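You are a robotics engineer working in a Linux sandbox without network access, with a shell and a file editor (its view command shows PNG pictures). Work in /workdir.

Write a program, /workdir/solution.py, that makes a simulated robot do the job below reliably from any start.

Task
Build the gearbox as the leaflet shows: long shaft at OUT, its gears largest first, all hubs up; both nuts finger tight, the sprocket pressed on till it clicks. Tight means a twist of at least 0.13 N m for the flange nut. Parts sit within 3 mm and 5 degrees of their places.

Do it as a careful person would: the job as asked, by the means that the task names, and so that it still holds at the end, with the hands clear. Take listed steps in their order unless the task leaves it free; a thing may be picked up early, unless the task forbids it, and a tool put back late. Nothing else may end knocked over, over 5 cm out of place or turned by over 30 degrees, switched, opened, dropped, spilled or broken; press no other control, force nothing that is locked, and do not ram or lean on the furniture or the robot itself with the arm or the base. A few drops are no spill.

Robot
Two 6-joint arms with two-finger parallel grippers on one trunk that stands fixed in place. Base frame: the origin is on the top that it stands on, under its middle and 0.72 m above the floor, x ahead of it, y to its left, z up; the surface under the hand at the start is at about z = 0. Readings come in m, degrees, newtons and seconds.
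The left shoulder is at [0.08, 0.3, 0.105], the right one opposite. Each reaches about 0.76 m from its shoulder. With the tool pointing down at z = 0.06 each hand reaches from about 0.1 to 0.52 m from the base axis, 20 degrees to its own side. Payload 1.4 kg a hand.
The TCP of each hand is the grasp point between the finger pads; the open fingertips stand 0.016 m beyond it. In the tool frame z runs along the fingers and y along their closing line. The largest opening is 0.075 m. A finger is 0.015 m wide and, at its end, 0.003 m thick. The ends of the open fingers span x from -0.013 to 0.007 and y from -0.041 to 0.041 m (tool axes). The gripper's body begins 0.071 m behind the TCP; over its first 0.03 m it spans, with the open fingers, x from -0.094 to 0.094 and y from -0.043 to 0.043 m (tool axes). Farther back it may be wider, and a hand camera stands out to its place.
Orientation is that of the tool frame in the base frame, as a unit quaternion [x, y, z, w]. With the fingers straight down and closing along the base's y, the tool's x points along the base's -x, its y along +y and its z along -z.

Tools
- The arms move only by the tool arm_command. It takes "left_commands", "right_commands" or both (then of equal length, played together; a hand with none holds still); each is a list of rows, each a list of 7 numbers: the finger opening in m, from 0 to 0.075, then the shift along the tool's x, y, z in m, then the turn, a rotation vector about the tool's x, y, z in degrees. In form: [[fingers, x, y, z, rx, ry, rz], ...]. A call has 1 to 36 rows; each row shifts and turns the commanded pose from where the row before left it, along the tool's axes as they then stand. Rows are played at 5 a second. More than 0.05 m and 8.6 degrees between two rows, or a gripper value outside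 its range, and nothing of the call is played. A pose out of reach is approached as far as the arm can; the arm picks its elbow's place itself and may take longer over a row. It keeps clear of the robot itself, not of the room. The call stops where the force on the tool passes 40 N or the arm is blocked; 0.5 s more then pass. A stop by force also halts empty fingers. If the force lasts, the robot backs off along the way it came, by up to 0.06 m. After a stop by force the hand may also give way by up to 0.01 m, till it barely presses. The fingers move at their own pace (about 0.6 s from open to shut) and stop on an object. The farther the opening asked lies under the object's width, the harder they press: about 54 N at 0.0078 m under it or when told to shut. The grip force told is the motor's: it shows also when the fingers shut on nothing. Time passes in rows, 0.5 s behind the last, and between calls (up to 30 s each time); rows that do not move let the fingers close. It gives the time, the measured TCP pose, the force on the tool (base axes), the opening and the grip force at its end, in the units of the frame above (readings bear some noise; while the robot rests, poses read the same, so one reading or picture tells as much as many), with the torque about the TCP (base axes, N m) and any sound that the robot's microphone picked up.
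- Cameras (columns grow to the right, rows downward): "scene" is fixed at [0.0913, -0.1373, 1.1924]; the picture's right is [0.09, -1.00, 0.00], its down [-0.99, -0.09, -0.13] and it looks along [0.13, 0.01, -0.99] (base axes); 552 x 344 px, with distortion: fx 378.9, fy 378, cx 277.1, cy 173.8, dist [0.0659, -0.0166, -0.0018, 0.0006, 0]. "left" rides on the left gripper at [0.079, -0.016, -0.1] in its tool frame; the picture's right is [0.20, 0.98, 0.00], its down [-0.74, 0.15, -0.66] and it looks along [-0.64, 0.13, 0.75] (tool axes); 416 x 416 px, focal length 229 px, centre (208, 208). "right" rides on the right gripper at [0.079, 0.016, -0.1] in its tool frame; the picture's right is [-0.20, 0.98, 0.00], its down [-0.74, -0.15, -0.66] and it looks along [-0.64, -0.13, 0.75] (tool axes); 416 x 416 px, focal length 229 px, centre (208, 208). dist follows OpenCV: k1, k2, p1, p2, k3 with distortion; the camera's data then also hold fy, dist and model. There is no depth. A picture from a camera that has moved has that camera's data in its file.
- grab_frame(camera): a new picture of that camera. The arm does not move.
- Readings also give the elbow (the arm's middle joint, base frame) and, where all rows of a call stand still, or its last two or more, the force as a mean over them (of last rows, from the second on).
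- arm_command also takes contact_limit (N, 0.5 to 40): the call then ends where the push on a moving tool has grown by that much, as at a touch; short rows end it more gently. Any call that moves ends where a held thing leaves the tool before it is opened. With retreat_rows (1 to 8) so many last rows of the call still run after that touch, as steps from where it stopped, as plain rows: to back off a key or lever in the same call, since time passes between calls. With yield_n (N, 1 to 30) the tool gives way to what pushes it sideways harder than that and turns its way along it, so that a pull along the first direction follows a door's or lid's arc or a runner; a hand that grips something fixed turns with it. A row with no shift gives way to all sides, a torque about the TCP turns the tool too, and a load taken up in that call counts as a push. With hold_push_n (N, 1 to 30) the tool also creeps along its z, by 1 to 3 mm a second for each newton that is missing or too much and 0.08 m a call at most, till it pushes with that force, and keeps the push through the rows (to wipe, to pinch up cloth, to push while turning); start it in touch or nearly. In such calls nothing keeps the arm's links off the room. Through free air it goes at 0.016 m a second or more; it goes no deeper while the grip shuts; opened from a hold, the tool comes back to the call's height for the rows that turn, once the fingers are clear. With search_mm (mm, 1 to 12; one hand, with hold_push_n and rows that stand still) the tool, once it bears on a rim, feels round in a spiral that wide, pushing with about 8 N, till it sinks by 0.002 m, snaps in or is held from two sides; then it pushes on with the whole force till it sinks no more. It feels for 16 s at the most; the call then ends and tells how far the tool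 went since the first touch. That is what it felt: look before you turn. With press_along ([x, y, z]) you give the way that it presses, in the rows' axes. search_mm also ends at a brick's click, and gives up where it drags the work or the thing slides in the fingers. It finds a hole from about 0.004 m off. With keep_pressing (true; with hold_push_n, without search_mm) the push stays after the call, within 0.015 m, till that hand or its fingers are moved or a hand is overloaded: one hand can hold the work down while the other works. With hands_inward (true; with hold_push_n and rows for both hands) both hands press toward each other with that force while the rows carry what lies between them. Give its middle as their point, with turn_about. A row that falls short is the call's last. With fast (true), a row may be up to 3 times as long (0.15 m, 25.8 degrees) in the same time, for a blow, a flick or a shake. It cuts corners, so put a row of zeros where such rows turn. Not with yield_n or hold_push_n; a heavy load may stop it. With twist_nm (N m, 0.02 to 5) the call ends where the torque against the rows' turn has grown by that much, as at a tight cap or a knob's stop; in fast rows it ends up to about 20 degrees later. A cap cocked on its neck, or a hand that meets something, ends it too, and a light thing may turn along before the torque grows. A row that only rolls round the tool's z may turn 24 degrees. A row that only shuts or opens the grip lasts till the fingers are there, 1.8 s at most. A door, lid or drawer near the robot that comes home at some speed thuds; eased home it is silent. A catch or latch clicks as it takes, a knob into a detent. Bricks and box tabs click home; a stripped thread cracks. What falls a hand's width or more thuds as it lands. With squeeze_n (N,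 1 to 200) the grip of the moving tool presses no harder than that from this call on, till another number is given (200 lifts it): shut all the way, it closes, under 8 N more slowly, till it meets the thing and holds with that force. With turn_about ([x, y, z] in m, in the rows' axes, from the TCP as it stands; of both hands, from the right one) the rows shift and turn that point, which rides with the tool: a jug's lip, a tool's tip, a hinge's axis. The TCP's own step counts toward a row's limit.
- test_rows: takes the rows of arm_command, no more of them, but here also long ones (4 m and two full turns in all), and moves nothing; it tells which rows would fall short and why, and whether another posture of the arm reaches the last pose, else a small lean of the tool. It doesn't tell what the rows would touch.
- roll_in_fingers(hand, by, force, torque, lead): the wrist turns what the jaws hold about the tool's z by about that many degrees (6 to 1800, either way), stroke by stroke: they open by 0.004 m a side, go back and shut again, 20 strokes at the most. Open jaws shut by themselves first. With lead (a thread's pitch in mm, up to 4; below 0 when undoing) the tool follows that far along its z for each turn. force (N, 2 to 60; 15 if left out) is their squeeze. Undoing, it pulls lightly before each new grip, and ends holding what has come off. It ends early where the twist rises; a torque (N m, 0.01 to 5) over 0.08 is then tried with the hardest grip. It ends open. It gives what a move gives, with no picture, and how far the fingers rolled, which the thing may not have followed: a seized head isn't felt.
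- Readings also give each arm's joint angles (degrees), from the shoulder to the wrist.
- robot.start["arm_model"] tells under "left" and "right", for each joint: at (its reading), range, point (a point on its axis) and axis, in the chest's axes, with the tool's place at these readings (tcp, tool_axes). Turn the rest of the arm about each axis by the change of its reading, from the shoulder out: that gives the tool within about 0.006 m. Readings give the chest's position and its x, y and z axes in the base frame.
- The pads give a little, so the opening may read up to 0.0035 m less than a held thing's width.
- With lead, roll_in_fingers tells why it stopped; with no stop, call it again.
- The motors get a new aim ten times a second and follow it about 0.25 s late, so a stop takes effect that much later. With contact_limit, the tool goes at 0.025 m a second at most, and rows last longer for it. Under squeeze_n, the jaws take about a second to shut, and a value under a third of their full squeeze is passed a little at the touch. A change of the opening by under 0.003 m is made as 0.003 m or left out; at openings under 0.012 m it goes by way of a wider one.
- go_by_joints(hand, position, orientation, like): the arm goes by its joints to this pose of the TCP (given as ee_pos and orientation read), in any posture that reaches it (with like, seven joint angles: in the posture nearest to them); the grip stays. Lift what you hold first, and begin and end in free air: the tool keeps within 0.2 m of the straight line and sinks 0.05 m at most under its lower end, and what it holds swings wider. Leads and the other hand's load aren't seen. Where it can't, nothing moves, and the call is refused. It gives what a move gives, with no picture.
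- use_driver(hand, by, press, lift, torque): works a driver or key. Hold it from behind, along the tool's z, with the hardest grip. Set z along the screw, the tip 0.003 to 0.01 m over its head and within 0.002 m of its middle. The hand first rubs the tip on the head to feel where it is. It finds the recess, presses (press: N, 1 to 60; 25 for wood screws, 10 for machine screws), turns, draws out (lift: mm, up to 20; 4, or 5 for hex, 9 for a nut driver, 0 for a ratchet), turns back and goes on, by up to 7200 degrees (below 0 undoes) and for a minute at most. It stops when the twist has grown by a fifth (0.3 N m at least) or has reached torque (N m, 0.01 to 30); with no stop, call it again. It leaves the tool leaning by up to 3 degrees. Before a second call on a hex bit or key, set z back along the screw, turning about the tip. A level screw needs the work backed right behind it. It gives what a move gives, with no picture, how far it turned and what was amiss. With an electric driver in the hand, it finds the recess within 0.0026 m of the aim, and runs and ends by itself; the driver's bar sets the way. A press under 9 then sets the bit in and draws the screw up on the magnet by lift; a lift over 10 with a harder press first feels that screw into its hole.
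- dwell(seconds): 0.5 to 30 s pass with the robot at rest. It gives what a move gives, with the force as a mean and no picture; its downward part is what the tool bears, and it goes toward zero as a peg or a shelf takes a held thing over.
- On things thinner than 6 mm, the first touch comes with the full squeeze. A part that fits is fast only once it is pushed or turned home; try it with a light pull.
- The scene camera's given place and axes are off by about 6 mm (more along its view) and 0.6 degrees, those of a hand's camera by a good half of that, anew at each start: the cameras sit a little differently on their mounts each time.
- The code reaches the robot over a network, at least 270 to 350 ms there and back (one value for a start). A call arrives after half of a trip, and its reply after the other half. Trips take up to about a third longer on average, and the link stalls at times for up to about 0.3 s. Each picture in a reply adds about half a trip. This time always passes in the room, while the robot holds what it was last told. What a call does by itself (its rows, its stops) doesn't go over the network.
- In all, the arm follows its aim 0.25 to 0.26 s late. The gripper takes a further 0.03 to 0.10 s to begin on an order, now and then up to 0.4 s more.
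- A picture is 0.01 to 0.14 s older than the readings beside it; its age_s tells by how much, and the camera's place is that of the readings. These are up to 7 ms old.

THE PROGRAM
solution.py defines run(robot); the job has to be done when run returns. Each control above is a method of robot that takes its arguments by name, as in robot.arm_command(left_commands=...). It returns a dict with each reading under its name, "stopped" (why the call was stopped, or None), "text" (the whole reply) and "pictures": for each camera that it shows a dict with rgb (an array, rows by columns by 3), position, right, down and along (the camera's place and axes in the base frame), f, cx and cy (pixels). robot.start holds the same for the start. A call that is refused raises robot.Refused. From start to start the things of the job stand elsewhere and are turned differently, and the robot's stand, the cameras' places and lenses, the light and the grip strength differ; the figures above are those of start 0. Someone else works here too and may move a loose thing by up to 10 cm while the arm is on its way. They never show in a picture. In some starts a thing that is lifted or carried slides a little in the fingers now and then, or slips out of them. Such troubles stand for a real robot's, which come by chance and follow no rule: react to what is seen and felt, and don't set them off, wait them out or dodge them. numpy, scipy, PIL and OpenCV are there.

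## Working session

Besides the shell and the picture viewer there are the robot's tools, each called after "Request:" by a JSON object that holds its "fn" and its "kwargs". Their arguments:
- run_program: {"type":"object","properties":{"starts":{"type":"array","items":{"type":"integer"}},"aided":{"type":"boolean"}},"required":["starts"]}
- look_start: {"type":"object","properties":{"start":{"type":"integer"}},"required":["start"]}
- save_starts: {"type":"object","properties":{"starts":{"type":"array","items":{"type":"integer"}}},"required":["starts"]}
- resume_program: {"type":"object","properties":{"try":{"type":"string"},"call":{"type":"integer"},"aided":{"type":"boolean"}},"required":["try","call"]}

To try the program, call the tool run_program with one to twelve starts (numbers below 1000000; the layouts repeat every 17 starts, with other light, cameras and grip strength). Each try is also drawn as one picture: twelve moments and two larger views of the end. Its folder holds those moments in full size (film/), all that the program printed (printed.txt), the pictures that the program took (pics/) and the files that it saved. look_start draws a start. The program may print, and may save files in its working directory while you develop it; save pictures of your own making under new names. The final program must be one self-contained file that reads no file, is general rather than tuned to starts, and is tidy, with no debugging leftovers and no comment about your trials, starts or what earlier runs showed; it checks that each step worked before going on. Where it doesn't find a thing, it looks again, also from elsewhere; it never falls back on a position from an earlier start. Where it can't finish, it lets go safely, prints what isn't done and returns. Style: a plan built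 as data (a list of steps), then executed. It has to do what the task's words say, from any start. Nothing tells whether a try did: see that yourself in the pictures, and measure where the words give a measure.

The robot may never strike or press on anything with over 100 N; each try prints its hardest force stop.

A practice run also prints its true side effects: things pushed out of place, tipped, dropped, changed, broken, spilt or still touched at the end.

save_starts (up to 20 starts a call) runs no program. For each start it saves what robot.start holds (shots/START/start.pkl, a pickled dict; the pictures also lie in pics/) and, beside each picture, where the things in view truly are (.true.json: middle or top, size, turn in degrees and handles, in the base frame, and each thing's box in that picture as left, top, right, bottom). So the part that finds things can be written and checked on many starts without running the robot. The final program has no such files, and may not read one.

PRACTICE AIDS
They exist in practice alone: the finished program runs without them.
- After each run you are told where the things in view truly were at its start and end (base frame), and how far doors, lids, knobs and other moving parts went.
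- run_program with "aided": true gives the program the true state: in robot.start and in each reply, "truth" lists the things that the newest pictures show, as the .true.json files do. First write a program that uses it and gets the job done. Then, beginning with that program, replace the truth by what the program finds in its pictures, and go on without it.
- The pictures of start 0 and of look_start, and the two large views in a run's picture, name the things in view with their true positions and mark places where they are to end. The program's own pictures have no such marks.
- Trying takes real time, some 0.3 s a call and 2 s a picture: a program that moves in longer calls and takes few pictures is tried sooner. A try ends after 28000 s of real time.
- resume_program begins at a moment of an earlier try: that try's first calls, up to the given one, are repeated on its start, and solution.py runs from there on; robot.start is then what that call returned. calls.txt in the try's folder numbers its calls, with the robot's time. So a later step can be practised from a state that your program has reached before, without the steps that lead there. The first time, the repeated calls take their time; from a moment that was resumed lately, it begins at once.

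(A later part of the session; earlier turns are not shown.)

```bash
cd /workdir; wc -l src/*.py; cat src/i_assembly.py
```

```text
   191 src/a_geometry.py
   326 src/b_shapes.py
   379 src/c_vision.py
   171 src/d_belief.py
   164 src/e_arm.py
   208 src/f_room.py
   311 src/g_search.py
   394 src/h_handling.py
    85 src/h_rescue.py
   326 src/i_assembly.py
   122 src/j_plan.py
  2677 total


# ------------------------------------------------------------------ assembly

IN, OUT = SEAT_Y, -SEAT_Y
SHAFT_FOOT, GEAR_FOOT, SPROCKET_FOOT, NUT_FOOT = 14, 31, 123.5, 121.5
SLIDE, SHAFT_SLIDE = sigmas_of(1.5, 1.5, 0.7, 1.0), sigmas_of(1.5, 1.5, 1.0, 3.0)
NUT_SWING = GRIPS["nut"].width + 12 * MM
THREAD_START, PITCH, STROKE, FINGER_TIGHT = 130, 1.5, 60 * DEG, 0.25


def tip_pose(point, yaw, tilt):
    """The tool's pose with the tips of the shut fingers on a point."""
    axes = tool_axes(yaw, tilt)
    return frame(axes, point + (TIP_BEYOND * np.cos(tilt) + TIP_HALF * np.sin(tilt)) * Z - axes @ PINCH)


class Builder(Rescuer):
    """Fits the parts, with the arm that stands nearer to the housing."""

    grasp = None

    def place(self, y, z):
        return carry(self.housing.pose, np.array([0, y, z]) * MM)

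    def height(self, thing):
        return (thing.position[2] - self.housing.position[2]) / MM

    def frontal(self, y, z, rise=0.02, sunk=0.0):
        """A berth between the posts, which the tool reaches from the front."""
        return Berth(self.place(y, z), rise, self.ahead + np.arange(-45, 46, 7.5) * DEG, CLOSE_FIT, sunk)

    # ----- moves that the steps share

    def take(self, part, berth):
        self.grasp = self.fetch(part, self.arm, berth)

    def held(self, y, z, turned=0.0):
        """The tool's pose that has the held part's foot at this place of the housing."""
        return self.holding(self.arm, self.place(y, z), self.grasp.yaw + turned)

    def over(self, y, z):
        return lambda rise: self.held(y, z + rise / MM)

    def over_shaft(self, shaft):
        return lambda rise: self.holding(self.arm, carry(shaft.pose, (shaft.shape.tall + 1.5 * MM) * Z) + rise * Z, self.grasp.yaw)

    def shaft_at(self, y):
        return self.named("long shaft" if y == OUT else "short shaft")

    def check_hold(self, *others):
        """Looks how the part now sits in the fingers, and whether what it goes onto is still there."""
        part = self.arm.held
        for doubt in (1, 3):
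            self.belief.loosen(part.slot, doubt * GRIPS[part.kind].doubt(SHAFT_SLIDE if part.shape.slender else SLIDE))
            held, *standing = self.look(self.arm, part, *others)
            if held and False not in standing:
                return
        raise Trouble("the shaft is not as it was fitted" if held else f"the {part.kind} is not in the fingers as it was taken")

    def line_up(self, held_at, *others):
        """Brings the held part just over its hole or pin; held_at(rise) is the tool's pose that high over it."""
        for _ in range(3):
            self.arm.settle(held_at(5 * MM), 0.8 * MM, 3)
            if not self.look(self.arm, self.arm.held, *others)[0]:
                self.check_hold(*others)
            if length((self.arm.held.position - (held_at(0) @ self.arm.held.local)[:3, 3])[:2]) < 0.7 * MM:
                break

    def approach(self, held_at, *others, over=0.018):
        arm = self.arm
        self.travel(arm, arm.lifted(held_at(0), held_at(over)[2, 3]))
        self.check_hold(*others)
        self.line_up(held_at, *others)

    def push(self, poses, step=2 * MM):
        """Aims through these poses, which the soft arm follows as far as it can; gives the held part's height."""
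        self.arm.follow(poses, step, 2)
        return self.height(self.arm.held)

    def enter(self, held_at, *others, depth=2.5 * MM):
        """Starts the held part that deep into its hole or onto its pin, feeling round if it lands on the rim."""
        def entered(poses, step):
            self.push(poses, step)
            return self.arm.held.position[2] < (held_at(-depth) @ self.arm.held.local)[2, 3]

        for _ in range(3):
            low = held_at(-depth - 5.5 * MM)
            spirals = ([shifted(low, radius * MM * level(1.05 * turns)) for turns, radius in enumerate(np.linspace(*radii, 19))]
                       for radii in ((1, 4.5), (4.5, 7.5)))
            if entered([held_at(-depth - 4.5 * MM)], 2 * MM) or any(entered(spiral + [low], 0.01) for spiral in spirals):
                return
            self.arm.follow([held_at(9 * MM)])
            self.check_hold(*others)
            self.line_up(held_at, *others)
        raise Trouble(f"the {self.arm.held.kind} does not go in")

    def release(self, y, z, sigmas, rise=0.03):
        """Eases off, opens and draws back."""
        arm = self.arm
        arm.follow([shifted(arm.pose, -MM * Z)])
        own = heading(arm.held.pose[:3, 0]) - self.ahead
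        self.let_go(arm, self.housing, upright(np.array([0, y, z]) * MM, own), sigmas)
        arm.follow([arm.lifted(arm.pose, arm.pose[2, 3] + rise * share) for share in (0.5, 1)], 0.015)

    def lies_home(self, part, y, z, sigmas, within):
        """Looks whether the part lies level at its place, from a second side if need be."""
        home = upright(np.array([0, y, z]) * MM, heading(part.local[:3, 0]))
        for stop in (None, (0.07, 0), (0.04, 30), (0.04, -30)):
            if stop is None or self.stand_before(self.arm, *stop):
                part.put(self.housing, home, sigmas)
                if self.look(self.arm, part)[0] and self.height(part) > z - 6:
                    break
        else:
            part.known, part.dropped = False, True
            raise Trouble(f"the {part.kind} is not at its place")
        if self.height(part) > z + within or lean_of(part.local) > 3.5 * DEG:
            return False
        part.put(self.housing, upright(home[:3, 3], heading(part.local[:3, 0])), sigmas_of(0.5, 2, 0.3, 0.3))
        return True

    def reach_in(self, pose):
        """Goes to a pose in the gearbox: straight from nearby, else from above."""
        if length((self.arm.pose - pose)[:2, 3]) > 0.035:
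            self.travel(self.arm, self.arm.lifted(pose, pose[2, 3] + 0.02))
        self.arm.settle(pose, 1.2 * MM, 4)

    def grip_again(self, part, y):
        self.arm.opening = GRIPS[part.kind].width + CLOSE_FIT
        self.reach_in(grasp_pose(part.kind, self.place(y, self.height(part)), self.grasp.yaw, self.grasp.tilt))
        self.close_on(self.arm, part)

    def press(self, point, depth):
        """Presses on a point with the tips of the shut fingers."""
        arm, pose = self.arm, tip_pose(point, self.grasp.yaw, self.grasp.tilt)
        arm.opening = 0.0
        self.reach_in(shifted(pose, 0.008 * Z))
        arm.follow([shifted(pose, -depth * Z)], 3 * MM, 2)
        arm.follow([arm.lifted(pose, pose[2, 3] + rise) for rise in (0.012, 0.03)], 0.015)
        arm.set_opening(0.045)

    # ----- the steps: each part is first fitted, then checked and brought fully home

    def fit_bearing(self, bearing, y, z):
        self.take(bearing, self.frontal(y, 21, sunk=0.008))
        self.approach(self.over(y, SEAT_TOP))
        self.enter(self.over(y, SEAT_TOP), depth=0.5 * MM)
        self.push([self.held(y, SEAT_TOP - 11)])
        self.release(y, z, sigmas_of(5, 0, 0.4, 2))

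    def level_bearing(self, bearing, y, z):
        for depth in np.linspace(10, 22, 6) * MM:
            if self.lies_home(bearing, y, z, sigmas_of(5, 0, 0.4, 2), 1.7):
                return
            self.press(self.place(y, z + BEARING_TALL + 2) + 13.5 * MM * level(heading(-bearing.pose[:3, 2])), depth)
        raise Trouble("the bearing does not lie flat in its seat")

    def fit_shaft(self, shaft, y, z):
        self.take(shaft, self.frontal(y, z))
        self.arm.follow([shifted(self.arm.pose, max(0.028 - shaft.position[2], 0) * Z)], 4 * MM)
        self.approach(self.over(y, SEAT_FLOOR + BEARING_TALL))
        self.enter(self.over(y, SEAT_FLOOR + BEARING_TALL))
        for sway in (0, 1, 2):
            home = self.held(y, z - 5.5)
            rocking = [twisted(home, np.r_[sway * DEG * level(angle), 0, 0, 0]) for angle in range(7 * bool(sway))]
            if self.push(rocking + [home]) < z + 3 + 2.5 * sway:
                return self.release(y, z, sigmas_of(0.5, 0, 0.3, 0.3), 0.07)
        raise Trouble(f"the {shaft.kind} does not go down into its bearing")

    def check_shaft(self, shaft, y, z):
        for _ in range(3):
            if self.lies_home(shaft, y, z, sigmas_of(1, 0, 0.4, 2), 2.5):
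                return
            self.press(carry(shaft.pose, shaft.shape.tall * Z), 12 * MM)
        raise Trouble(f"the {shaft.kind} does not stand fully down in its bearing")

    def gear_berth(self, y, z):
        """The gear at IN comes first and may slide down the last bit; its partner at OUT is led into mesh.

        For the lowest of these the hand has to tilt, or its body comes to rest on the shaft's top.
        """
        low = z + 6 if y == OUT else max(z + 6, 72)
        berth = self.frontal(y, low, self.shaft_at(y).shape.tall + (SHAFT_FOOT + 8 - low) * MM)
        return replace(berth, slant=35 * DEG) if low < GEAR_FOOT + GEAR_TALL else berth

    def fit_gear(self, gear, y, z):
        shaft = self.shaft_at(y)
        self.take(gear, self.gear_berth(y, z))
        self.belief.loosen(shaft.slot, sigmas_of(0.3, 0, 0, 0))
        self.approach(self.over_shaft(shaft), shaft, over=0.03)
        self.enter(self.over_shaft(shaft), shaft)
        self.lower_gear(gear, y, z)

    def lower_gear(self, gear, y, z):
        """Pushes the gear down and lets go; where tooth meets tooth, lifts it and turns it by part of a tooth."""
        hull, solids = hull_balls(self.arm.side, GRIPS[gear.kind].width + CLOSE_FIT), self.solids(gear)
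        low, tooth, last = self.gear_berth(y, z).foot[2] / MM, 2 * np.pi / gear.shape.teeth, 0
        while low > z + 7 and self.clearance(self.arm, self.held(y, low - 6), hull, solids) > 2 * MM:
            low -= 2
        self.arm.follow([self.held(y, low + 10)], 0.01, 0)
        for turned in np.array([0, 2, -2, 1, -1, 3]) * tooth / 6:
            lifting = [self.held(y, low + 9, last), self.held(y, low + 9, turned)] if turned else []
            if self.push(lifting + [self.held(y, low - 6, turned)], 4 * MM) < low + 0.5:
                break
            last = turned
        self.release(y, z, sigmas_of(2, 0, 0.6, 4))

    def mesh_gear(self, gear, y, z):
        for _ in range(3):
            if self.lies_home(gear, y, z, sigmas_of(2, 0, 0.6, 4), 3.5):
                return
            self.grip_again(gear, y)
            self.lower_gear(gear, y, z)
        raise Trouble(f"the {gear.kind} does not come down to its place")

    def fit_bridge(self, bridge, y, z):
        arm, mouth = self.arm, SHAFT_FOOT + self.shaft_at(OUT).shape.tall / MM + 1.5
        self.take(bridge, Berth(self.place(y, z), 0.012, self.ahead + np.array([-90, 90]) * DEG, CLOSE_FIT, tilts=(0, 32 * DEG)))
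        half_turns = round((heading(bridge.pose[:3, 0]) - yaw_of(arm.pose) + self.grasp.yaw - self.ahead) / np.pi)

        def held_at(rise):
            """Lengthwise over the studs, rolled about its length as far as the wrist needs up there."""
            along = level(self.ahead + np.pi / 2)
            goal = upright(self.place(y, mouth) + rise * Z, self.ahead + np.pi * half_turns)
            poses = [twisted(goal, np.r_[-along * roll, 0, 0, 0]) @ inverse(bridge.local) for roll in np.arange(0, 20, 0.5) * DEG]
            return next((pose for pose in poses if arm.slack(pose) > 1.5 * DEG), poses[-1])

        self.approach(held_at, over=0.016)
        self.enter(held_at)
        for sway in (0, 1, 2):
            home = held_at((z - mouth - 5) * MM)
            rocking = [shifted(home, sway * MM * level(angle)) for angle in range(7 * bool(sway))]
            if self.push([held_at(-depth * MM) for depth in (12, 18, 24) if not sway] + rocking + [home], 3 * MM) < z + 2:
                break
        self.release(y, z, sigmas_of(1, 0.5, 0.6, 3), 0.02)

    def level_bridge(self, bridge, y, z):
        for _ in range(4):
            if self.lies_home(bridge, y, z, sigmas_of(1, 0.5, 0.6, 3), 2.5):
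                return
            high = max((carry(bridge.pose, [0, end * 0.057, bridge.shape.tall]) for end in (1, -1)), key=lambda point: point[2])
            self.press(high, 12 * MM)
        raise Trouble("the bridge does not lie on the posts")

    def fit_nut(self, nut, y, z):
        """Sets the nut on its stud and gives it a first turn."""
        outward = heading(self.place(y, z) - self.arm.foot)
        self.take(nut, Berth(self.place(y, z + 4), 0.02, np.array([outward]), CLOSE_FIT, tilts=(12 * DEG, 28 * DEG)))
        self.approach(self.over(y, STUD_TOP))
        self.enter(self.over(y, STUD_TOP), depth=5 * MM)
        self.push([self.held(y, THREAD_START - 3, -turned) for turned in np.linspace(0, STROKE, 9)], 0.04)
        self.check_hold()
        height, own = self.height(nut), heading(nut.pose[:3, 0]) - self.ahead
        if height > STUD_TOP - 3.5:
            raise Trouble("the nut does not go onto its stud")
        self.let_go(self.arm, self.housing, upright(np.array([0, y, max(height - 1, THREAD_START - 0.5)]) * MM, own), sigmas_of(1, 3, 0.5, 1), NUT_SWING)

    def stroke(self, nut, y, height):
        """Swings back, grips and turns; tells whether it had the nut, how far it turned and whether the twist ended it."""
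        arm, middle = self.arm, self.grasp.yaw

        def arc(first, last, sink):
            yaws = np.linspace(first, last, 2 + int(abs(last - first) / (8 * DEG)))[1:]
            return [grasp_pose("nut", self.place(y, height - sink), yaw, self.grasp.tilt) for yaw in yaws]

        first = middle + STROKE + wrap(heading(nut.pose[:3, 0]) + np.pi / 2 - middle + 15 * DEG, 60 * DEG) - 15 * DEG
        rows = arm.rows(arc(middle + wrap(yaw_of(arm.pose) - middle), first, 0), 0.04) + arm.still()
        arm.opening = 0.0
        arm.play(rows + arm.still())
        gripped, before = abs(arm.width - GRIPS["nut"].width + MM) < 2 * MM, yaw_of(arm.pose)
        stop = arm.play(arm.rows(arc(first, middle - STROKE, 1), 0.04) + arm.still(), twist_nm=FINGER_TIGHT)
        turned = wrap(before - yaw_of(arm.pose))
        arm.opening = NUT_SWING
        arm.play(arm.still())
        arm.learn_trail(0.5)
        height = max(height - PITCH * turned / (2 * np.pi), NUT_FOOT - 1)
        nut.put(self.housing, upright(np.array([0, y, height]) * MM, before - turned + np.pi / 2 - self.ahead),
                sigmas_of(1, 4 if gripped else 30, 0.5, 1))
        return gripped, turned, bool(stop)

    def tighten_nut(self, nut, y, z):
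        """Turns the nut on, stroke by stroke, until two strokes running end early at the twist of finger tight."""
        arm, tight, missed = self.arm, 0, 0
        gripped = length(carry(arm.pose, PINCH) - nut.shape.middle(nut.pose)) < 0.012
        for count in range(45):
            if not gripped:
                arm.opening, about = NUT_SWING, grasp_pose("nut", nut.position, self.grasp.yaw, self.grasp.tilt)
                self.reach_in(shifted(about, 0.012 * Z))
                arm.settle(about)
            gripped, turned, stopped = self.stroke(nut, y, self.height(nut))
            if stopped or not gripped or count % 4 == 0:
                missed = 0 if self.look(arm, nut)[0] or gripped else missed + 1
            if missed == 2:
                nut.known, nut.dropped = False, True
                raise Trouble("the nut is not on its stud")
            tight = tight + 1 if stopped and gripped and self.height(nut) < z + 2 and (not tight or turned < 30 * DEG) else 0
            if tight == 2:
                return arm.follow([arm.lifted(arm.pose, arm.pose[2, 3] + 0.03)], 0.015)
        raise Trouble("the nut does not come tight")

    def fit_sprocket(self, sprocket, y, z):
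        shaft, outward = self.shaft_at(y), heading(self.place(y, z) - self.arm.foot)
        self.take(sprocket, Berth(self.place(y, z), 0.03, outward + np.arange(-30, 31, 15) * DEG, CLOSE_FIT))
        self.approach(self.over_shaft(shaft))
        self.arm.heard.clear()
        self.enter(self.over_shaft(shaft), depth=5 * MM)
        self.press_sprocket(y, z)

    def press_sprocket(self, y, z):
        """Presses the held sprocket straight down, ever harder, until it clicks; then lets go."""
        arm = self.arm
        self.push([self.held(y, z - 4)], 3 * MM)
        seated = self.held(y, self.height(arm.held))
        for force in range(8, 46, 4):
            if arm.heard or arm.force[2] > 36 or arm.play(arm.rows([arm.linkage.pushing(seated, -force * Z)], 3 * MM) + arm.still(2)):
                break
        arm.follow([seated], 6 * MM)
        self.release(y, z, sigmas_of(1, 3, 0.5, 2))

    def click_sprocket(self, sprocket, y, z):
        for _ in range(3):
            if self.lies_home(sprocket, y, z, sigmas_of(1, 3, 0.5, 2), 4) and self.arm.heard:
                return
            self.grip_again(sprocket, y)
            self.press_sprocket(y, z)
        raise Trouble("the sprocket does not click")
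```

```bash
cd /workdir; cat src/h_rescue.py; cat src/j_plan.py
```

```text
# -------------------------------------------------------------- fallen parts

LIFTS, PULL, LIGHT_PULL = np.array([0, 2.5, 5, 6.5]) * MM, 36 * MM, 20


def holds_on(thing):
    """The tool's poses in a part's own frame, each with a cost and the part's width there.

    A hub is taken where it is in reach, else the body; a shaft is stood up most easily by its upper end.
    """
    shape = thing.shape
    (_, _, radius, foot, top), hub = shape.solids[0], shape.solids[-1]
    stations = [(max((foot + top) / 2, 3), 0)] + [(top - 30, -12 * DEG)] * shape.slender
    for spin, tilt in itertools.product(ALL_ROUND, np.arange(-180, 180, 4) * DEG):
        if hub[2] < radius and -50 * DEG < tilt < 95 * DEG:
            yield abs(tilt), grasp_pose(thing.kind, 0 * Z, spin, tilt), GRIPS[thing.kind].width
        else:
            axes = tool_axes(spin, tilt)
            yield from ((abs(tilt) + cost, frame(axes, height * MM * Z - axes @ PINCH), 2 * radius * MM) for height, cost in stations)


def squeeze_cost(gap):
    return 60 * max(4 * MM - gap, 0) + 250 * max(-gap, 0) if gap > -3 * MM else np.inf


class Rescuer(Handler):
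    """Picks up a part that lies any way up."""

    def fallen_grasp(self, thing):
        """The arm, hold and opening that point the fingers most nearly toward the part's foot; in a tight spot they may brush past."""
        solids = np.vstack([self.solids(thing), np.c_[carry(self.housing.pose, FINE_SOLIDS[:, :3] * [1, 1, 0])[:, :2], FINE_SOLIDS[:, 2:]]])
        options, best, least = [], None, np.inf
        for cost, hold, width in holds_on(thing):
            pose = thing.pose @ hold
            options += [(cost + abs(pose[2, 1]) + self.misgiving(arm, thing.position, yaw_of(pose)) / 6 + 0.05 * (arm is not self.arm),
                         arm, pose, width) for arm in self.arms if pose[2, 2] < -0.55 and abs(pose[2, 1]) < 0.55]
        for cost, arm, pose, width in sorted(options, key=lambda option: option[0]):
            for spare, lift in itertools.product((WIDE_SPARE, CLOSE_FIT, 5 * MM), LIFTS) if cost < least and arm.slack(pose) > 0 else ():
                opening = min(width + spare, OPEN)
                hull = hull_balls(arm.side, opening)
                rise = max(shortfall(pose, hull), lift)
                raised, price = shifted(pose, rise * Z), cost + 50 * rise + 200 * max(rise - 3.5 * MM, 0) + 20 * (WIDE_SPARE - spare)
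                if rise < max(lift, 3.5 * MM) + 0.1 * MM and price + squeeze_cost(self.clearance(arm, raised, hull, solids)) < least:
                    closing = np.vstack([hull_balls(arm.side, gap) for gap in np.arange(width, opening, 5 * MM)])
                    price += squeeze_cost(min(self.room_behind(arm, raised, hull, solids), self.clearance(arm, raised, closing, solids)))
                    if price < least:
                        best, least = (arm, inverse(thing.pose) @ raised, opening), price
        return best

    def pick_fallen(self, thing):
        """Takes the part; gives the arm that holds it."""
        grasp = self.fallen_grasp(thing)
        if not grasp:
            self.misplace(thing)
            raise Trouble(f"found no way to take the fallen {thing.kind}")
        arm, hold, opening = grasp
        axes, hull = (thing.pose @ hold)[:3, :3], hull_balls(arm.side, opening)

        def goal(distance=0.0):
            pose = frame(axes, carry(thing.pose @ hold, PINCH) - axes @ PINCH)
            return backed(shifted(pose, shortfall(pose, hull) * Z), distance)

        self.park(self.other(arm))
        self.failures.append((arm, thing.position, yaw_of(goal())))
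        arm.opening = opening
        self.travel(arm, goal(WAY_OUT[-1]))
        self.confirm(arm, thing, hidden=True)
        arm.settle(goal(0.03), 1.5 * MM, 2)
        if self.look(arm, thing)[0] is False and thing.kind != "nut":  # the outline of a fallen nut is too unsure to go by
            self.misplace(thing)
            raise Trouble(f"the {thing.kind} is not where it was")
        arm.settle(goal(), 1.2 * MM, 5)
        self.shut_on(arm, thing, lambda width: width > (2.5 * SHAFT_RADIUS * MM if thing.shape.teeth else EMPTY))
        seen, gripped = inverse(arm.pose) @ thing.pose, arm.pose
        stop = arm.play(arm.rows([shifted(gripped, PULL * Z)], 5 * MM) + arm.still(2), contact_limit=LIGHT_PULL)
        if stop or arm.pose[2, 3] < gripped[2, 3] + PULL / 4:
            arm.held = None
            self.misplace(thing)
            raise Trouble(f"what was taken for the {thing.kind} does not come up")
        self.failures.pop()
        axes = tool_axes(0, tilt_against(seen)).T
        thing.put(arm, frame(axes, thing.shape.middle(seen) * [1, 0, 1] - axes[:, 2] * thing.shape.tall / 2), sigmas_of(3, 3, 1.5, 1.5))
        return arm


# ---------------------------------------------------------------------- plan

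@dataclass(frozen=True)
class Step:
    """A part, the place of its foot in the housing (mm), how it is fitted, and how that is checked and finished."""
    kind: str
    y: float
    z: float
    fit: Callable
    finish: Callable

    def __str__(self):
        return self.kind + {0: "", 1: " on the IN side", -1: " on the OUT side"}[np.sign(self.y)]


GEAR_PAIRS = [("small red gear", "large red gear"), ("small yellow gear", "large yellow gear"),
              ("large blue gear", "small blue gear"), ("large green gear", "small green gear")]
PLAN = [
    Step("bearing", OUT, SEAT_FLOOR, Builder.fit_bearing, Builder.level_bearing),
    Step("bearing", IN, SEAT_FLOOR, Builder.fit_bearing, Builder.level_bearing),
    Step("short shaft", IN, SHAFT_FOOT, Builder.fit_shaft, Builder.check_shaft),
    Step("long shaft", OUT, SHAFT_FOOT, Builder.fit_shaft, Builder.check_shaft),
    *(Step(kind, y, GEAR_FOOT + tier * GEAR_TALL, Builder.fit_gear, Builder.mesh_gear)
      for tier, pair in enumerate(GEAR_PAIRS) for kind, y in zip(pair, (IN, OUT))),
    Step("bridge", 0, POST_TOP, Builder.fit_bridge, Builder.level_bridge),
    Step("nut", POST_Y, NUT_FOOT, Builder.fit_nut, Builder.tighten_nut),
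    Step("nut", -POST_Y, NUT_FOOT, Builder.fit_nut, Builder.tighten_nut),
    Step("sprocket", OUT, SPROCKET_FOOT, Builder.fit_sprocket, Builder.click_sprocket),
]


class Job(Builder):
    """Goes through the plan, and tries a step again where it fails."""

    ATTEMPTS = 20

    def __init__(self, robot):
        super().__init__(robot)
        self.fitted = []

    def choose(self, kind):
        """The part of a kind that is under way, has gone astray, or else is nearest."""
        def rank(part):
            astray = part.fallen or not part.known and part.position.any()
            return not part.parent, not astray, not part.known, length(part.position - self.arm.foot)

        return min((part for part in self.parts if part.kind == kind and part not in self.fitted), key=rank)

    def recover(self, part, step):
        """Finds a lost part and stands a fallen one up, unless it has fallen into its place."""
        searches = 0
        for _ in range(12):
            off = length((part.position - self.place(step.y, 0))[:2])
            if part.fallen and not part.leaning and off < (3.5 if part.known else 8) * MM:
                part.put(self.housing, inverse(self.housing.pose) @ part.pose, sigmas_of(2, 10, 1, 4))
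                part.fallen = False
            elif not part.known and searches < 3:
                self.search(part)
                searches, part.dropped = (0, part.dropped) if part.known else (searches + 1, True)
            elif not part.known:
                raise Lost(f"found no {part.kind}")
            elif part.fallen:
                self.set_aside(self.pick_fallen(part))
            else:
                return
        raise Trouble(f"the {part.kind} does not stay upright")

    def draw_back(self, arm):
        """Lifts the hand clear, and notes a part that has left the fingers; one that is caught is let go."""
        def lift():
            return arm.withdraw((self.column(arm, arm.eased(), 0.17) or [])[1:])

        arm.play(arm.still(2))
        part = arm.held
        if part and arm.width > EMPTY and lift():
            return
        if part:
            part.put(None, part.pose, ON_TABLE)
            arm.held, part.known, part.dropped, part.fallen = None, False, True, True
        arm.set_opening(max(arm.opening, min(arm.width + CLOSE_FIT, OPEN)))
        lift()

    def carry_out(self, step):
        for attempt in range(self.ATTEMPTS):
            try:
                for arm in self.arms if attempt else ():
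                    self.draw_back(arm)
                    self.set_aside(arm)
                part = self.choose(step.kind)
                self.recover(part, step)
                if part.parent is not self.housing:
                    step.fit(self, part, step.y, step.z)
                step.finish(self, part, step.y, step.z)
                return self.fitted.append(part)
            except SETBACKS as trouble:
                print(f"{step}: {trouble}")
        raise Lost(f"gave up on the {step}")

    def clear_away(self):
        """Puts down what is still held and takes the hands away from the work."""
        for arm in self.rests:
            try:
                self.draw_back(arm)
                self.set_aside(arm)
                self.park(arm)
            except (*SETBACKS, self.robot.Refused) as trouble:
                print(trouble)


def run(robot):
    job = Job(robot)
    try:
        job.survey()
        for step in PLAN:
            job.carry_out(step)
    except (*SETBACKS, Lost, robot.Refused) as trouble:
        print(trouble)
    job.clear_away()
    left = PLAN[len(job.fitted):]
    print("Not done: " + ", ".join(map(str, left)) if left else "The gearbox is built.")
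```

```bash
cd /workdir; cat src/h_handling.py
```

```text
# ------------------------------------------------------------------ handling

@dataclass(frozen=True)
class Grip:
    """The fingertips' height over a part's foot, its width there, and the turn between its pairs of flats.

    sway scales how far pictures may change the held part's lean; on a small part they hardly show it.
    """
    tip: float
    width: float
    period: float = 0.0
    sway: float = 1.0

    def doubt(self, sigmas):
        return sigmas * [self.sway, self.sway, 1, 1, 1, 1]

    def fits(self, width):
        return -4.5 * MM < width - self.width < 1.5 * MM


GRIPS = {"bearing": Grip(5.5 * MM, 35 * MM), "long shaft": Grip(60 * MM, 15 * MM), "short shaft": Grip(40 * MM, 15 * MM),
         "bridge": Grip(2 * MM, 38 * MM, np.pi), "nut": Grip(5.5 * MM, 15 * MM, 60 * DEG, 0.25), "sprocket": Grip(6.5 * MM, 27 * MM),
         **{name: Grip(12 * MM, 26 * MM) for name in TEETH}}
TILTS = np.r_[0:46:5, -6:-43:-6] * DEG
ALL_ROUND = np.arange(0, 360, 15) * DEG
WIDE_SPARE, SPARE, CLOSE_FIT, EMPTY = np.array([24, 16, 8, 6]) * MM
WAY_OUT, HIGHEST_DROP = (0.015, 0.035, 0.06), 0.048
ATTITUDES = list(itertools.product(np.arange(-24, 25, 12) * DEG, np.arange(-40, 69, 4) * DEG, np.array([0, 90, -90]) * DEG, (0, 3 * MM, 6 * MM)))
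DIP, SLIDE_FORCE = 3 * MM, 4.5
FRESH_GRIP = np.array([0.7 * DEG, 1.5 * DEG, 0.7 * DEG, MM, 0.4 * MM, MM])


def grasp_pose(kind, foot, yaw, tilt):
    """The tool's pose on an upright part with its foot there."""
    axes = tool_axes(yaw, tilt)
    return frame(axes, foot + (GRIPS[kind].tip + TIP_BEYOND * np.cos(tilt) + TIP_HALF * abs(np.sin(tilt))) * Z - axes @ PINCH)


def poke_pose(arm, point, attitude):
    """The tool's pose with the shut fingertips at a point; an attitude is a turn, tilt and roll, and how far they stop short."""
    yaw, tilt, roll, short = attitude
    outward = heading(point - arm.foot)
    axes = tool_axes(outward + yaw, tilt) @ turn(roll * Z)
    return frame(axes, point - short * level(outward) - axes @ FINGERTIP)


def shortfall(pose, hull):
    """How far the hand must be raised to stay just clear of the bench."""
    return max(MM - (carry(pose, hull[:, :3])[:, 2] - 1.25 * hull[:, 3]).min(), 0)


def backed(pose, distance):
    return shifted(pose, -distance * pose[:3, 2])


def tilt_cost(tilt):
    return 1.5 * tilt + 5 * max(tilt - 25 * DEG, 0) if tilt >= 0 else 0.5 - 3 * tilt


def yaw_of(tool):
    return heading(tool[:3, 1]) - np.pi / 2


def tilt_against(local):
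    """The tool's tilt that has a thing upright, given the thing's pose in the tool's frame."""
    return np.arctan2(-local[0, 2], -local[2, 2])


@dataclass(frozen=True)
class Grasp:
    cost: float
    arm: Arm
    yaw: float
    tilt: float


@dataclass(frozen=True)
class Berth:
    """Where a part is taken or left: its foot, the straight way up from there, and the tool's possible headings.

    The tool's tilt has to lie within tilts, and had better be no less than slant.
    """
    foot: np.ndarray
    rise: float
    yaws: np.ndarray
    spare: float = SPARE
    sunk: float = 0.0
    tilts: tuple = (-np.pi, np.pi)
    slant: float = -np.pi


class Handler(Scout):
    """Picks parts up, puts them down, and slides them within reach."""

    def __init__(self, robot):
        super().__init__(robot)
        self.failures = []

    def misgiving(self, arm, point, yaw):
        """A cost for coming at a point the way that has failed there."""
        return sum(3 * np.exp(-(wrap(yaw - way) / (30 * DEG)) ** 2) for who, where, way in self.failures
                   if who is arm and length(where - point) < 0.02)

    def berth_of(self, thing):
        period = GRIPS[thing.kind].period
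        across = heading(thing.pose[:3, 0]) + np.pi / 2
        yaws = across + np.arange(0, 2 * np.pi - 0.01, period) if period else ALL_ROUND
        return Berth(thing.position, 0.025, yaws)

    def best_grasp(self, arm, thing, berth, tilt):
        """The best heading of the tool at a berth, or None."""
        if not berth.tilts[0] <= tilt <= berth.tilts[1]:
            return None
        hull, solids = hull_balls(arm.side, GRIPS[thing.kind].width + berth.spare), self.solids(thing)
        outward, best = heading(berth.foot - arm.linkage.base), None
        for yaw in sorted(berth.yaws, key=lambda yaw: abs(wrap(yaw - outward))):
            pose = grasp_pose(thing.kind, berth.foot, yaw, tilt)
            cost = 0.6 * abs(wrap(yaw - outward)) + tilt_cost(tilt) + 25 * max(berth.slant - tilt, 0) + self.misgiving(arm, berth.foot, yaw)
            slack = min(arm.slack(pose), arm.slack(shifted(pose, berth.rise * Z)))
            if slack < 2 * DEG or best and cost > best.cost:
                continue
            column = self.column(arm, shifted(pose, berth.rise * Z), 0.16)
            if column is None:
                continue
            gap = self.clearance(arm, pose, hull, solids) + berth.sunk
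            if gap > 0.002:
                gap = min(gap, *(self.clearance(arm, above, hull, solids) for above in column[::2]))
            cost += max(0.018 - gap, 0) ** 2 / 0.008 ** 2 + max(6 * DEG - slack, 0) / (4 * DEG)
            if gap > 0.002 and (not best or cost < best.cost):
                best = Grasp(cost, arm, yaw, tilt)
        return best

    def best_pair(self, arm, thing, source, target):
        """The cheapest grasp at one berth and its counterpart at the other, or None."""
        pairs = []
        for tilt in TILTS:
            leave = self.best_grasp(arm, thing, target, tilt)
            take = leave and self.best_grasp(arm, thing, source, tilt)
            if take:
                pairs.append((take, leave))
        return min(pairs, key=lambda pair: pair[0].cost + pair[1].cost, default=None)

    def pick(self, thing, grasp):
        arm, grip = grasp.arm, GRIPS[thing.kind]
        offset = grasp.yaw - heading(thing.pose[:3, 0])

        def goal(height=0.0):
            yaw = heading(thing.pose[:3, 0]) + offset if grip.period else grasp.yaw
            return shifted(grasp_pose(thing.kind, thing.position, yaw, grasp.tilt), height * Z)

        self.park(self.other(arm))
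        self.failures.append((arm, thing.position, grasp.yaw))
        arm.opening = grip.width + SPARE
        clear = thing.shape.tall - grip.tip
        self.travel(arm, arm.lifted(goal(), goal(clear + 0.055)[2, 3]))
        self.belief.loosen(thing.slot, ON_TABLE * [0, 0, 1, 1, 1, 0])
        self.confirm(arm, thing)
        arm.settle(arm.lifted(goal(), goal(clear + 0.008)[2, 3]), 1.5 * MM, 2)
        self.confirm(arm, thing, hidden=True)
        arm.settle(goal(), 1.2 * MM, 5)
        arm.set_opening(0)
        misjudged = not grip.fits(arm.width)
        if misjudged:  # too wide means that the tips met a flange, too narrow that they slid off the top
            thing.local = shifted(thing.local, (4 if arm.width > grip.width else -3) * MM * Z)
            arm.set_opening(grip.width + SPARE)
            arm.settle(goal(), MM, 5)
        self.close_on(arm, thing)
        self.belief.loosen(thing.slot, sigmas_of(0, 0, 0, 2.5 * misjudged))
        self.failures.pop()

    def confirm(self, arm, thing, hidden=False):
        """Makes sure that a part is still there, and notes where neighbours have got to."""
        believed, there = thing.position, self.look(arm, thing)[0]
        thing.known = there = hidden if there is None else there
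        if not there or any(self.seen.get(part) is False and not part.parent for part in self.parts):
            self.discover(arm)
        if not thing.known:
            self.misplace(thing)
        if not thing.known or not there and length(thing.position - believed) > 8 * MM:
            raise Trouble(f"the {thing.kind} is not where it was")

    def shut_on(self, arm, thing, fits):
        if arm.opening:
            arm.set_opening(0)
        if not fits(arm.width):
            if thing.dropped:
                self.misplace(thing)
            raise Trouble(f"the fingers did not close on the {thing.kind} as they should")
        arm.held = thing

    def close_on(self, arm, thing):
        """Grips an upright part, which centres it between the fingers and turns its flats to them."""
        grip = GRIPS[thing.kind]
        self.shut_on(arm, thing, grip.fits)
        yaw, own = yaw_of(arm.pose), heading(thing.pose[:3, 0])
        own -= wrap(own + np.pi / 2 - yaw, grip.period) if grip.period else 0
        pinch = carry(arm.pose, PINCH)
        foot = thing.position - level(yaw + np.pi / 2) * ((thing.position - pinch) @ level(yaw + np.pi / 2))
        thing.put(arm, inverse(arm.pose) @ upright(foot, own), grip.doubt(FRESH_GRIP))

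    def holding(self, arm, foot, yaw):
        """The tool's pose that has the held part upright with its foot there."""
        pose = inverse(arm.held.local)
        return upright(foot, yaw - yaw_of(pose)) @ pose

    def pitched(self, arm, pitch):
        """The tool's pose that has the held part pitched about the closing line, just touching the bench at the origin."""
        pose, shape = frame(turn(pitch * Y)) @ self.holding(arm, 0 * Z, 0), arm.held.shape
        part = pose @ arm.held.local
        return shifted(pose, -shape.middle(part) * [1, 1, 0] - carry(part, shape.rims)[:, 2].min() * Z)

    def let_go(self, arm, parent, local, sigmas, opening=None):
        thing, arm.held = arm.held, None
        arm.set_opening(opening or GRIPS[thing.kind].width + CLOSE_FIT)
        thing.put(parent, local, sigmas)

    def free_spots(self, thing, arms):
        """Places on the table that these arms reach and that leave the most room round the thing."""
        own, solids = np.array(thing.shape.solids) * MM, self.solids(thing)
        balls = np.c_[carry(upright(0.005 * Z, heading(thing.pose[:3, 0])), own[:, :3] * [1, 1, 0]), own[:, 2]]
        spots = []
        for spot in itertools.product(np.arange(0.14, 0.48, 0.02), np.arange(-0.5, 0.51, 0.02), [0.0]):
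            reaches = [length((spot - arm.linkage.base)[:2]) for arm in arms]
            if min(reaches) > NEAREST and max(reaches) < 0.48 and self.leaflet_gaps(balls[:, :3] + spot).min() > 0.11:
                room = gaps(balls + [*spot, 0], solids)
                if room > 0.012:
                    spots.append((0.2 * max(max(reaches), 0.36) + max(0.24 - min(reaches), 0) - room + 0.02 * length(spot - thing.position), spot))
        roomy = [spot for _, spot in sorted(spots)]
        return spaced(roomy, 10) + spaced(sorted(roomy, key=lambda spot: length(spot - arms[-1].foot)), 6)

    def fetch(self, thing, arm, target):
        """Gets the thing into this arm's hand, by way of the table if it can't take it as the target needs."""
        for _ in range(6):
            source = self.berth_of(thing)
            direct = self.best_pair(arm, thing, source, target)
            cost, detour = total(direct) - 2.0, None
            for giver in self.arms if cost > 1.0 and not (direct and thing.shape.slender) else ():
                if all(self.best_grasp(giver, thing, source, tilt) is None for tilt in TILTS):
                    continue
                for spot in self.free_spots(thing, [arm, giver]):
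                    stage = Berth(spot, 0.025, source.yaws)
                    onward = self.best_pair(arm, thing, stage, target)
                    there = total(onward) < cost and self.best_pair(giver, thing, source, stage)
                    if there and total(onward) + total(there) / 2 < cost:
                        cost, detour = total(onward) + total(there) / 2, (spot, *there)
                        if total(onward) < 3.0:
                            break
            if detour:
                spot, take, leave = detour
                self.pick(thing, take)
                self.put_down(take.arm, upright(spot, leave.yaw))
                take.arm.follow([shifted(take.arm.pose, 0.025 * Z)])
            elif direct:
                self.pick(thing, direct[0])
                return direct[1]
            elif thing.shape.slender or not self.slide(thing):
                break
        raise Trouble(f"found no way to take the {thing.kind}")

    def slide_ends(self, arm, thing):
        """Where straight and free slides could end, the best place to take the thing from first."""
        own, solids, yaws, ends = thing.solids(), self.solids(thing), self.berth_of(thing).yaws, []
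        for angle in heading(arm.foot - thing.position) + np.arange(0, 360, 18) * DEG:
            for count in range(1, 11):
                shift = 0.02 * count * level(angle)
                balls, end = np.c_[own[:, :2] + shift[:2], np.full(len(own), 0.005), own[:, 2]], thing.position + shift
                if gaps(balls, solids) < 0.008 or (self.leaflet_gaps(balls[:, :3]) - balls[:, 3]).min() < 0.01:
                    break
                if count % 2 == 0:
                    grasps = (self.best_grasp(arm, thing, Berth(end, 0.025, yaws), tilt) for tilt in TILTS[2:10:2])
                    cost = min((grasp.cost for grasp in grasps if grasp), default=10 + 40 * length(end - arm.foot))
                    ends.append((cost + 10 * length(shift), end))
        return [end for _, end in sorted(ends, key=lambda entry: entry[0])]

    def slide_attitude(self, arm, thing, end):
        """The most upright attitude of the shut fingers that leaves room all the way, or None."""
        hull, solids = hull_balls(arm.side, 0), self.solids(thing)
        points = np.linspace(thing.position, end, 2 + int(length(end - thing.position) / 0.02)) + (thing.shape.tall - DIP) * Z

        def awkwardness(attitude):
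            yaw, tilt, roll, short = attitude
            strain = 8 * max(4 * DEG - arm.slack(poke_pose(arm, points[0], attitude)), 0)
            return abs(tilt - 15 * DEG) + abs(yaw) + short / MM * 5 * DEG + strain + self.misgiving(arm, thing.position, roll)

        for attitude in sorted(ATTITUDES, key=awkwardness):
            poses = [poke_pose(arm, point, attitude) for point in points]
            if all(arm.slack(pose) > 0.5 * DEG and self.clearance(arm, pose, hull, solids) > 0.005 for pose in poses):
                columns = [self.column(arm, pose, 0.16) for pose in (poses[0], poses[-1])]
                if all(columns) and all(self.clearance(arm, pose, hull, solids) > 0.005 for column in columns for pose in column):
                    return attitude
        return None

    def slide(self, thing):
        """Draws a part that can't be gripped nearer, with the fingertips in its bore; tells whether there was a way."""
        arm = min(self.arms, key=lambda arm: length(arm.foot - thing.position))
        ways = ((end, self.slide_attitude(arm, thing, end)) for end in self.slide_ends(arm, thing)[:25])
        end, attitude = next((way for way in ways if way[1]), (None, None))
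        if not attitude:
            return False

        def over(foot, height):
            pose = poke_pose(arm, foot + (thing.shape.tall - DIP) * Z, attitude)
            return arm.lifted(pose, pose[2, 3] + height) if height else pose

        self.park(self.other(arm))
        self.failures.append((arm, thing.position, attitude[2]))
        arm.opening = 0.0
        self.travel(arm, over(thing.position, 0.06))
        self.belief.loosen(thing.slot, ON_TABLE * [0, 0, 1, 1, 1, 0])
        for height in (0.025, 0.012):
            self.confirm(arm, thing, hidden=height < 0.02)
            arm.settle(over(thing.position, height), 2 * MM, 3)
        self.confirm(arm, thing, hidden=True)
        track = thing.position + np.outer(np.linspace(0, 1, 6 + int(length(end - thing.position) / 0.004)) ** 2, end - thing.position)
        poses = [arm.linkage.pushing(over(foot, 0), -SLIDE_FORCE * Z) for foot in track]
        arm.follow([over(track[0], 0), poses[0]], 4 * MM, 2)
        arm.follow(poses + [over(end, 0), over(end, 0.015), over(end, 0.06)], 0.01)
        thing.put(None, upright(end, heading(thing.pose[:3, 0])), sigmas_of(0.3, 5, 8, 0.3))
        self.confirm(arm, thing)
        return True

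    def put_down(self, arm, place, pitch=0.0, spare=SPARE):
        """Sets the held part on the bench; one that is not upright there has to be found again."""
        thing = arm.held

        def goal(height):
            return shifted(place @ self.pitched(arm, pitch), height * Z)

        self.travel(arm, arm.lifted(goal(0), goal(0.02)[2, 3]))
        for _ in range(1 + thing.shape.slender):
            self.look(arm, thing)
            arm.settle(goal(0.008), MM, 2)
        arm.follow([goal(height) for height in (0.003, 0, -0.002, -0.003)])
        rest = upright(thing.shape.middle(thing.pose) * [1, 1, 0], heading(thing.pose[:3, 0]))
        self.let_go(arm, None, rest, sigmas_of(0.3, 30 if thing.fallen else 3, 4, 0.3), arm.width + spare)
        thing.fallen, thing.known = False, abs(pitch) < 10 * DEG

    def room_behind(self, arm, pose, hull, solids):
        """The least clearance at a pose and on the way out from it, first along the fingers and then up."""
        poses = [pose] + [backed(pose, distance) for distance in WAY_OUT]
        column = min(map(arm.slack, poses)) > 2.5 * DEG and self.column(arm, poses[-1], 0.17)
        return min(self.clearance(arm, pose, hull, solids) for pose in poses + column[2::2]) if column else -np.inf

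    def landings(self, arm, hull):
        """Places to let go of the held part at, with its pitch and the tool's pose there; the most upright come first.

        A part is let go so that it topples onto its foot, or else as it would lie still; a gear does not stay on edge.
        A part that stays down points its foot outward.
        """
        thing, shape, shaft, options = arm.held, arm.held.shape, arm.held.shape.slender, []
        toppling = np.arctan2(shape.solids[0][2] * MM, shape.centre)
        leans = np.r_[np.arange(4 * DEG, toppling * (not shaft), 4 * DEG), shape.rests[1 + bool(shape.teeth):] + 2 * DEG]
        spots = self.free_spots(thing, [self.arm, arm]) + (self.free_spots(thing, [arm]) if arm is not self.arm else [])
        for pitch in np.r_[0, leans, -leans]:
            pose = self.pitched(arm, pitch)
            drop = shortfall(pose, hull)
            if pose[2, 2] < -0.2 and drop <= (0 if shaft and not pitch else HIGHEST_DROP):
                for (rank, spot), yaw in itertools.product(enumerate(spots), ALL_ROUND):
                    aside = wrap(yaw - heading(spot - arm.foot))
                    cost = 0.5 * abs(pitch) + 2 * np.clip(abs(pitch) - toppling + 12 * DEG, 0, 16 * DEG) + 7 * drop
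                    cost += 0.01 * rank + 0.02 * abs(aside) + 0.15 * np.sin(pitch) * np.cos(aside)
                    place = upright(spot + drop * Z, yaw)
                    options.append((cost, place, pitch, place @ pose))
        return [option[1:] for option in sorted(options, key=lambda option: option[0])]

    def set_aside(self, arm):
        """Puts what the hand holds, if anything, on a free spot of the bench, as nearly upright as the arm can turn it."""
        thing = arm.held
        if not thing:
            return
        hull, solids = hull_balls(arm.side, min(arm.width + WIDE_SPARE, OPEN)), self.solids(thing)
        body = np.c_[carry(thing.local, thing.shape.rims), np.full(len(thing.shape.rims), 0.011)]
        for place, pitch, pose in self.landings(arm, hull):
            if (arm.slack(pose) > 4 * DEG and self.column(arm, pose, 0.17)
                    and self.room_behind(arm, pose, np.vstack([hull, body]), solids) > 4 * MM):
                self.put_down(arm, place, pitch, WIDE_SPARE)
                arm.withdraw([backed(arm.pose, distance) for distance in WAY_OUT])
                return
        raise Trouble(f"found no place to put the {thing.kind} down")


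def spaced(spots, count):
    """The first few spots that lie well apart."""
    chosen = []
    for spot in map(np.array, spots):
        if len(chosen) < count and all(length(spot - other) > 0.035 for other in chosen):
            chosen.append(spot)
    return chosen


def total(pair):
    return pair[0].cost + pair[1].cost if pair else np.inf
```

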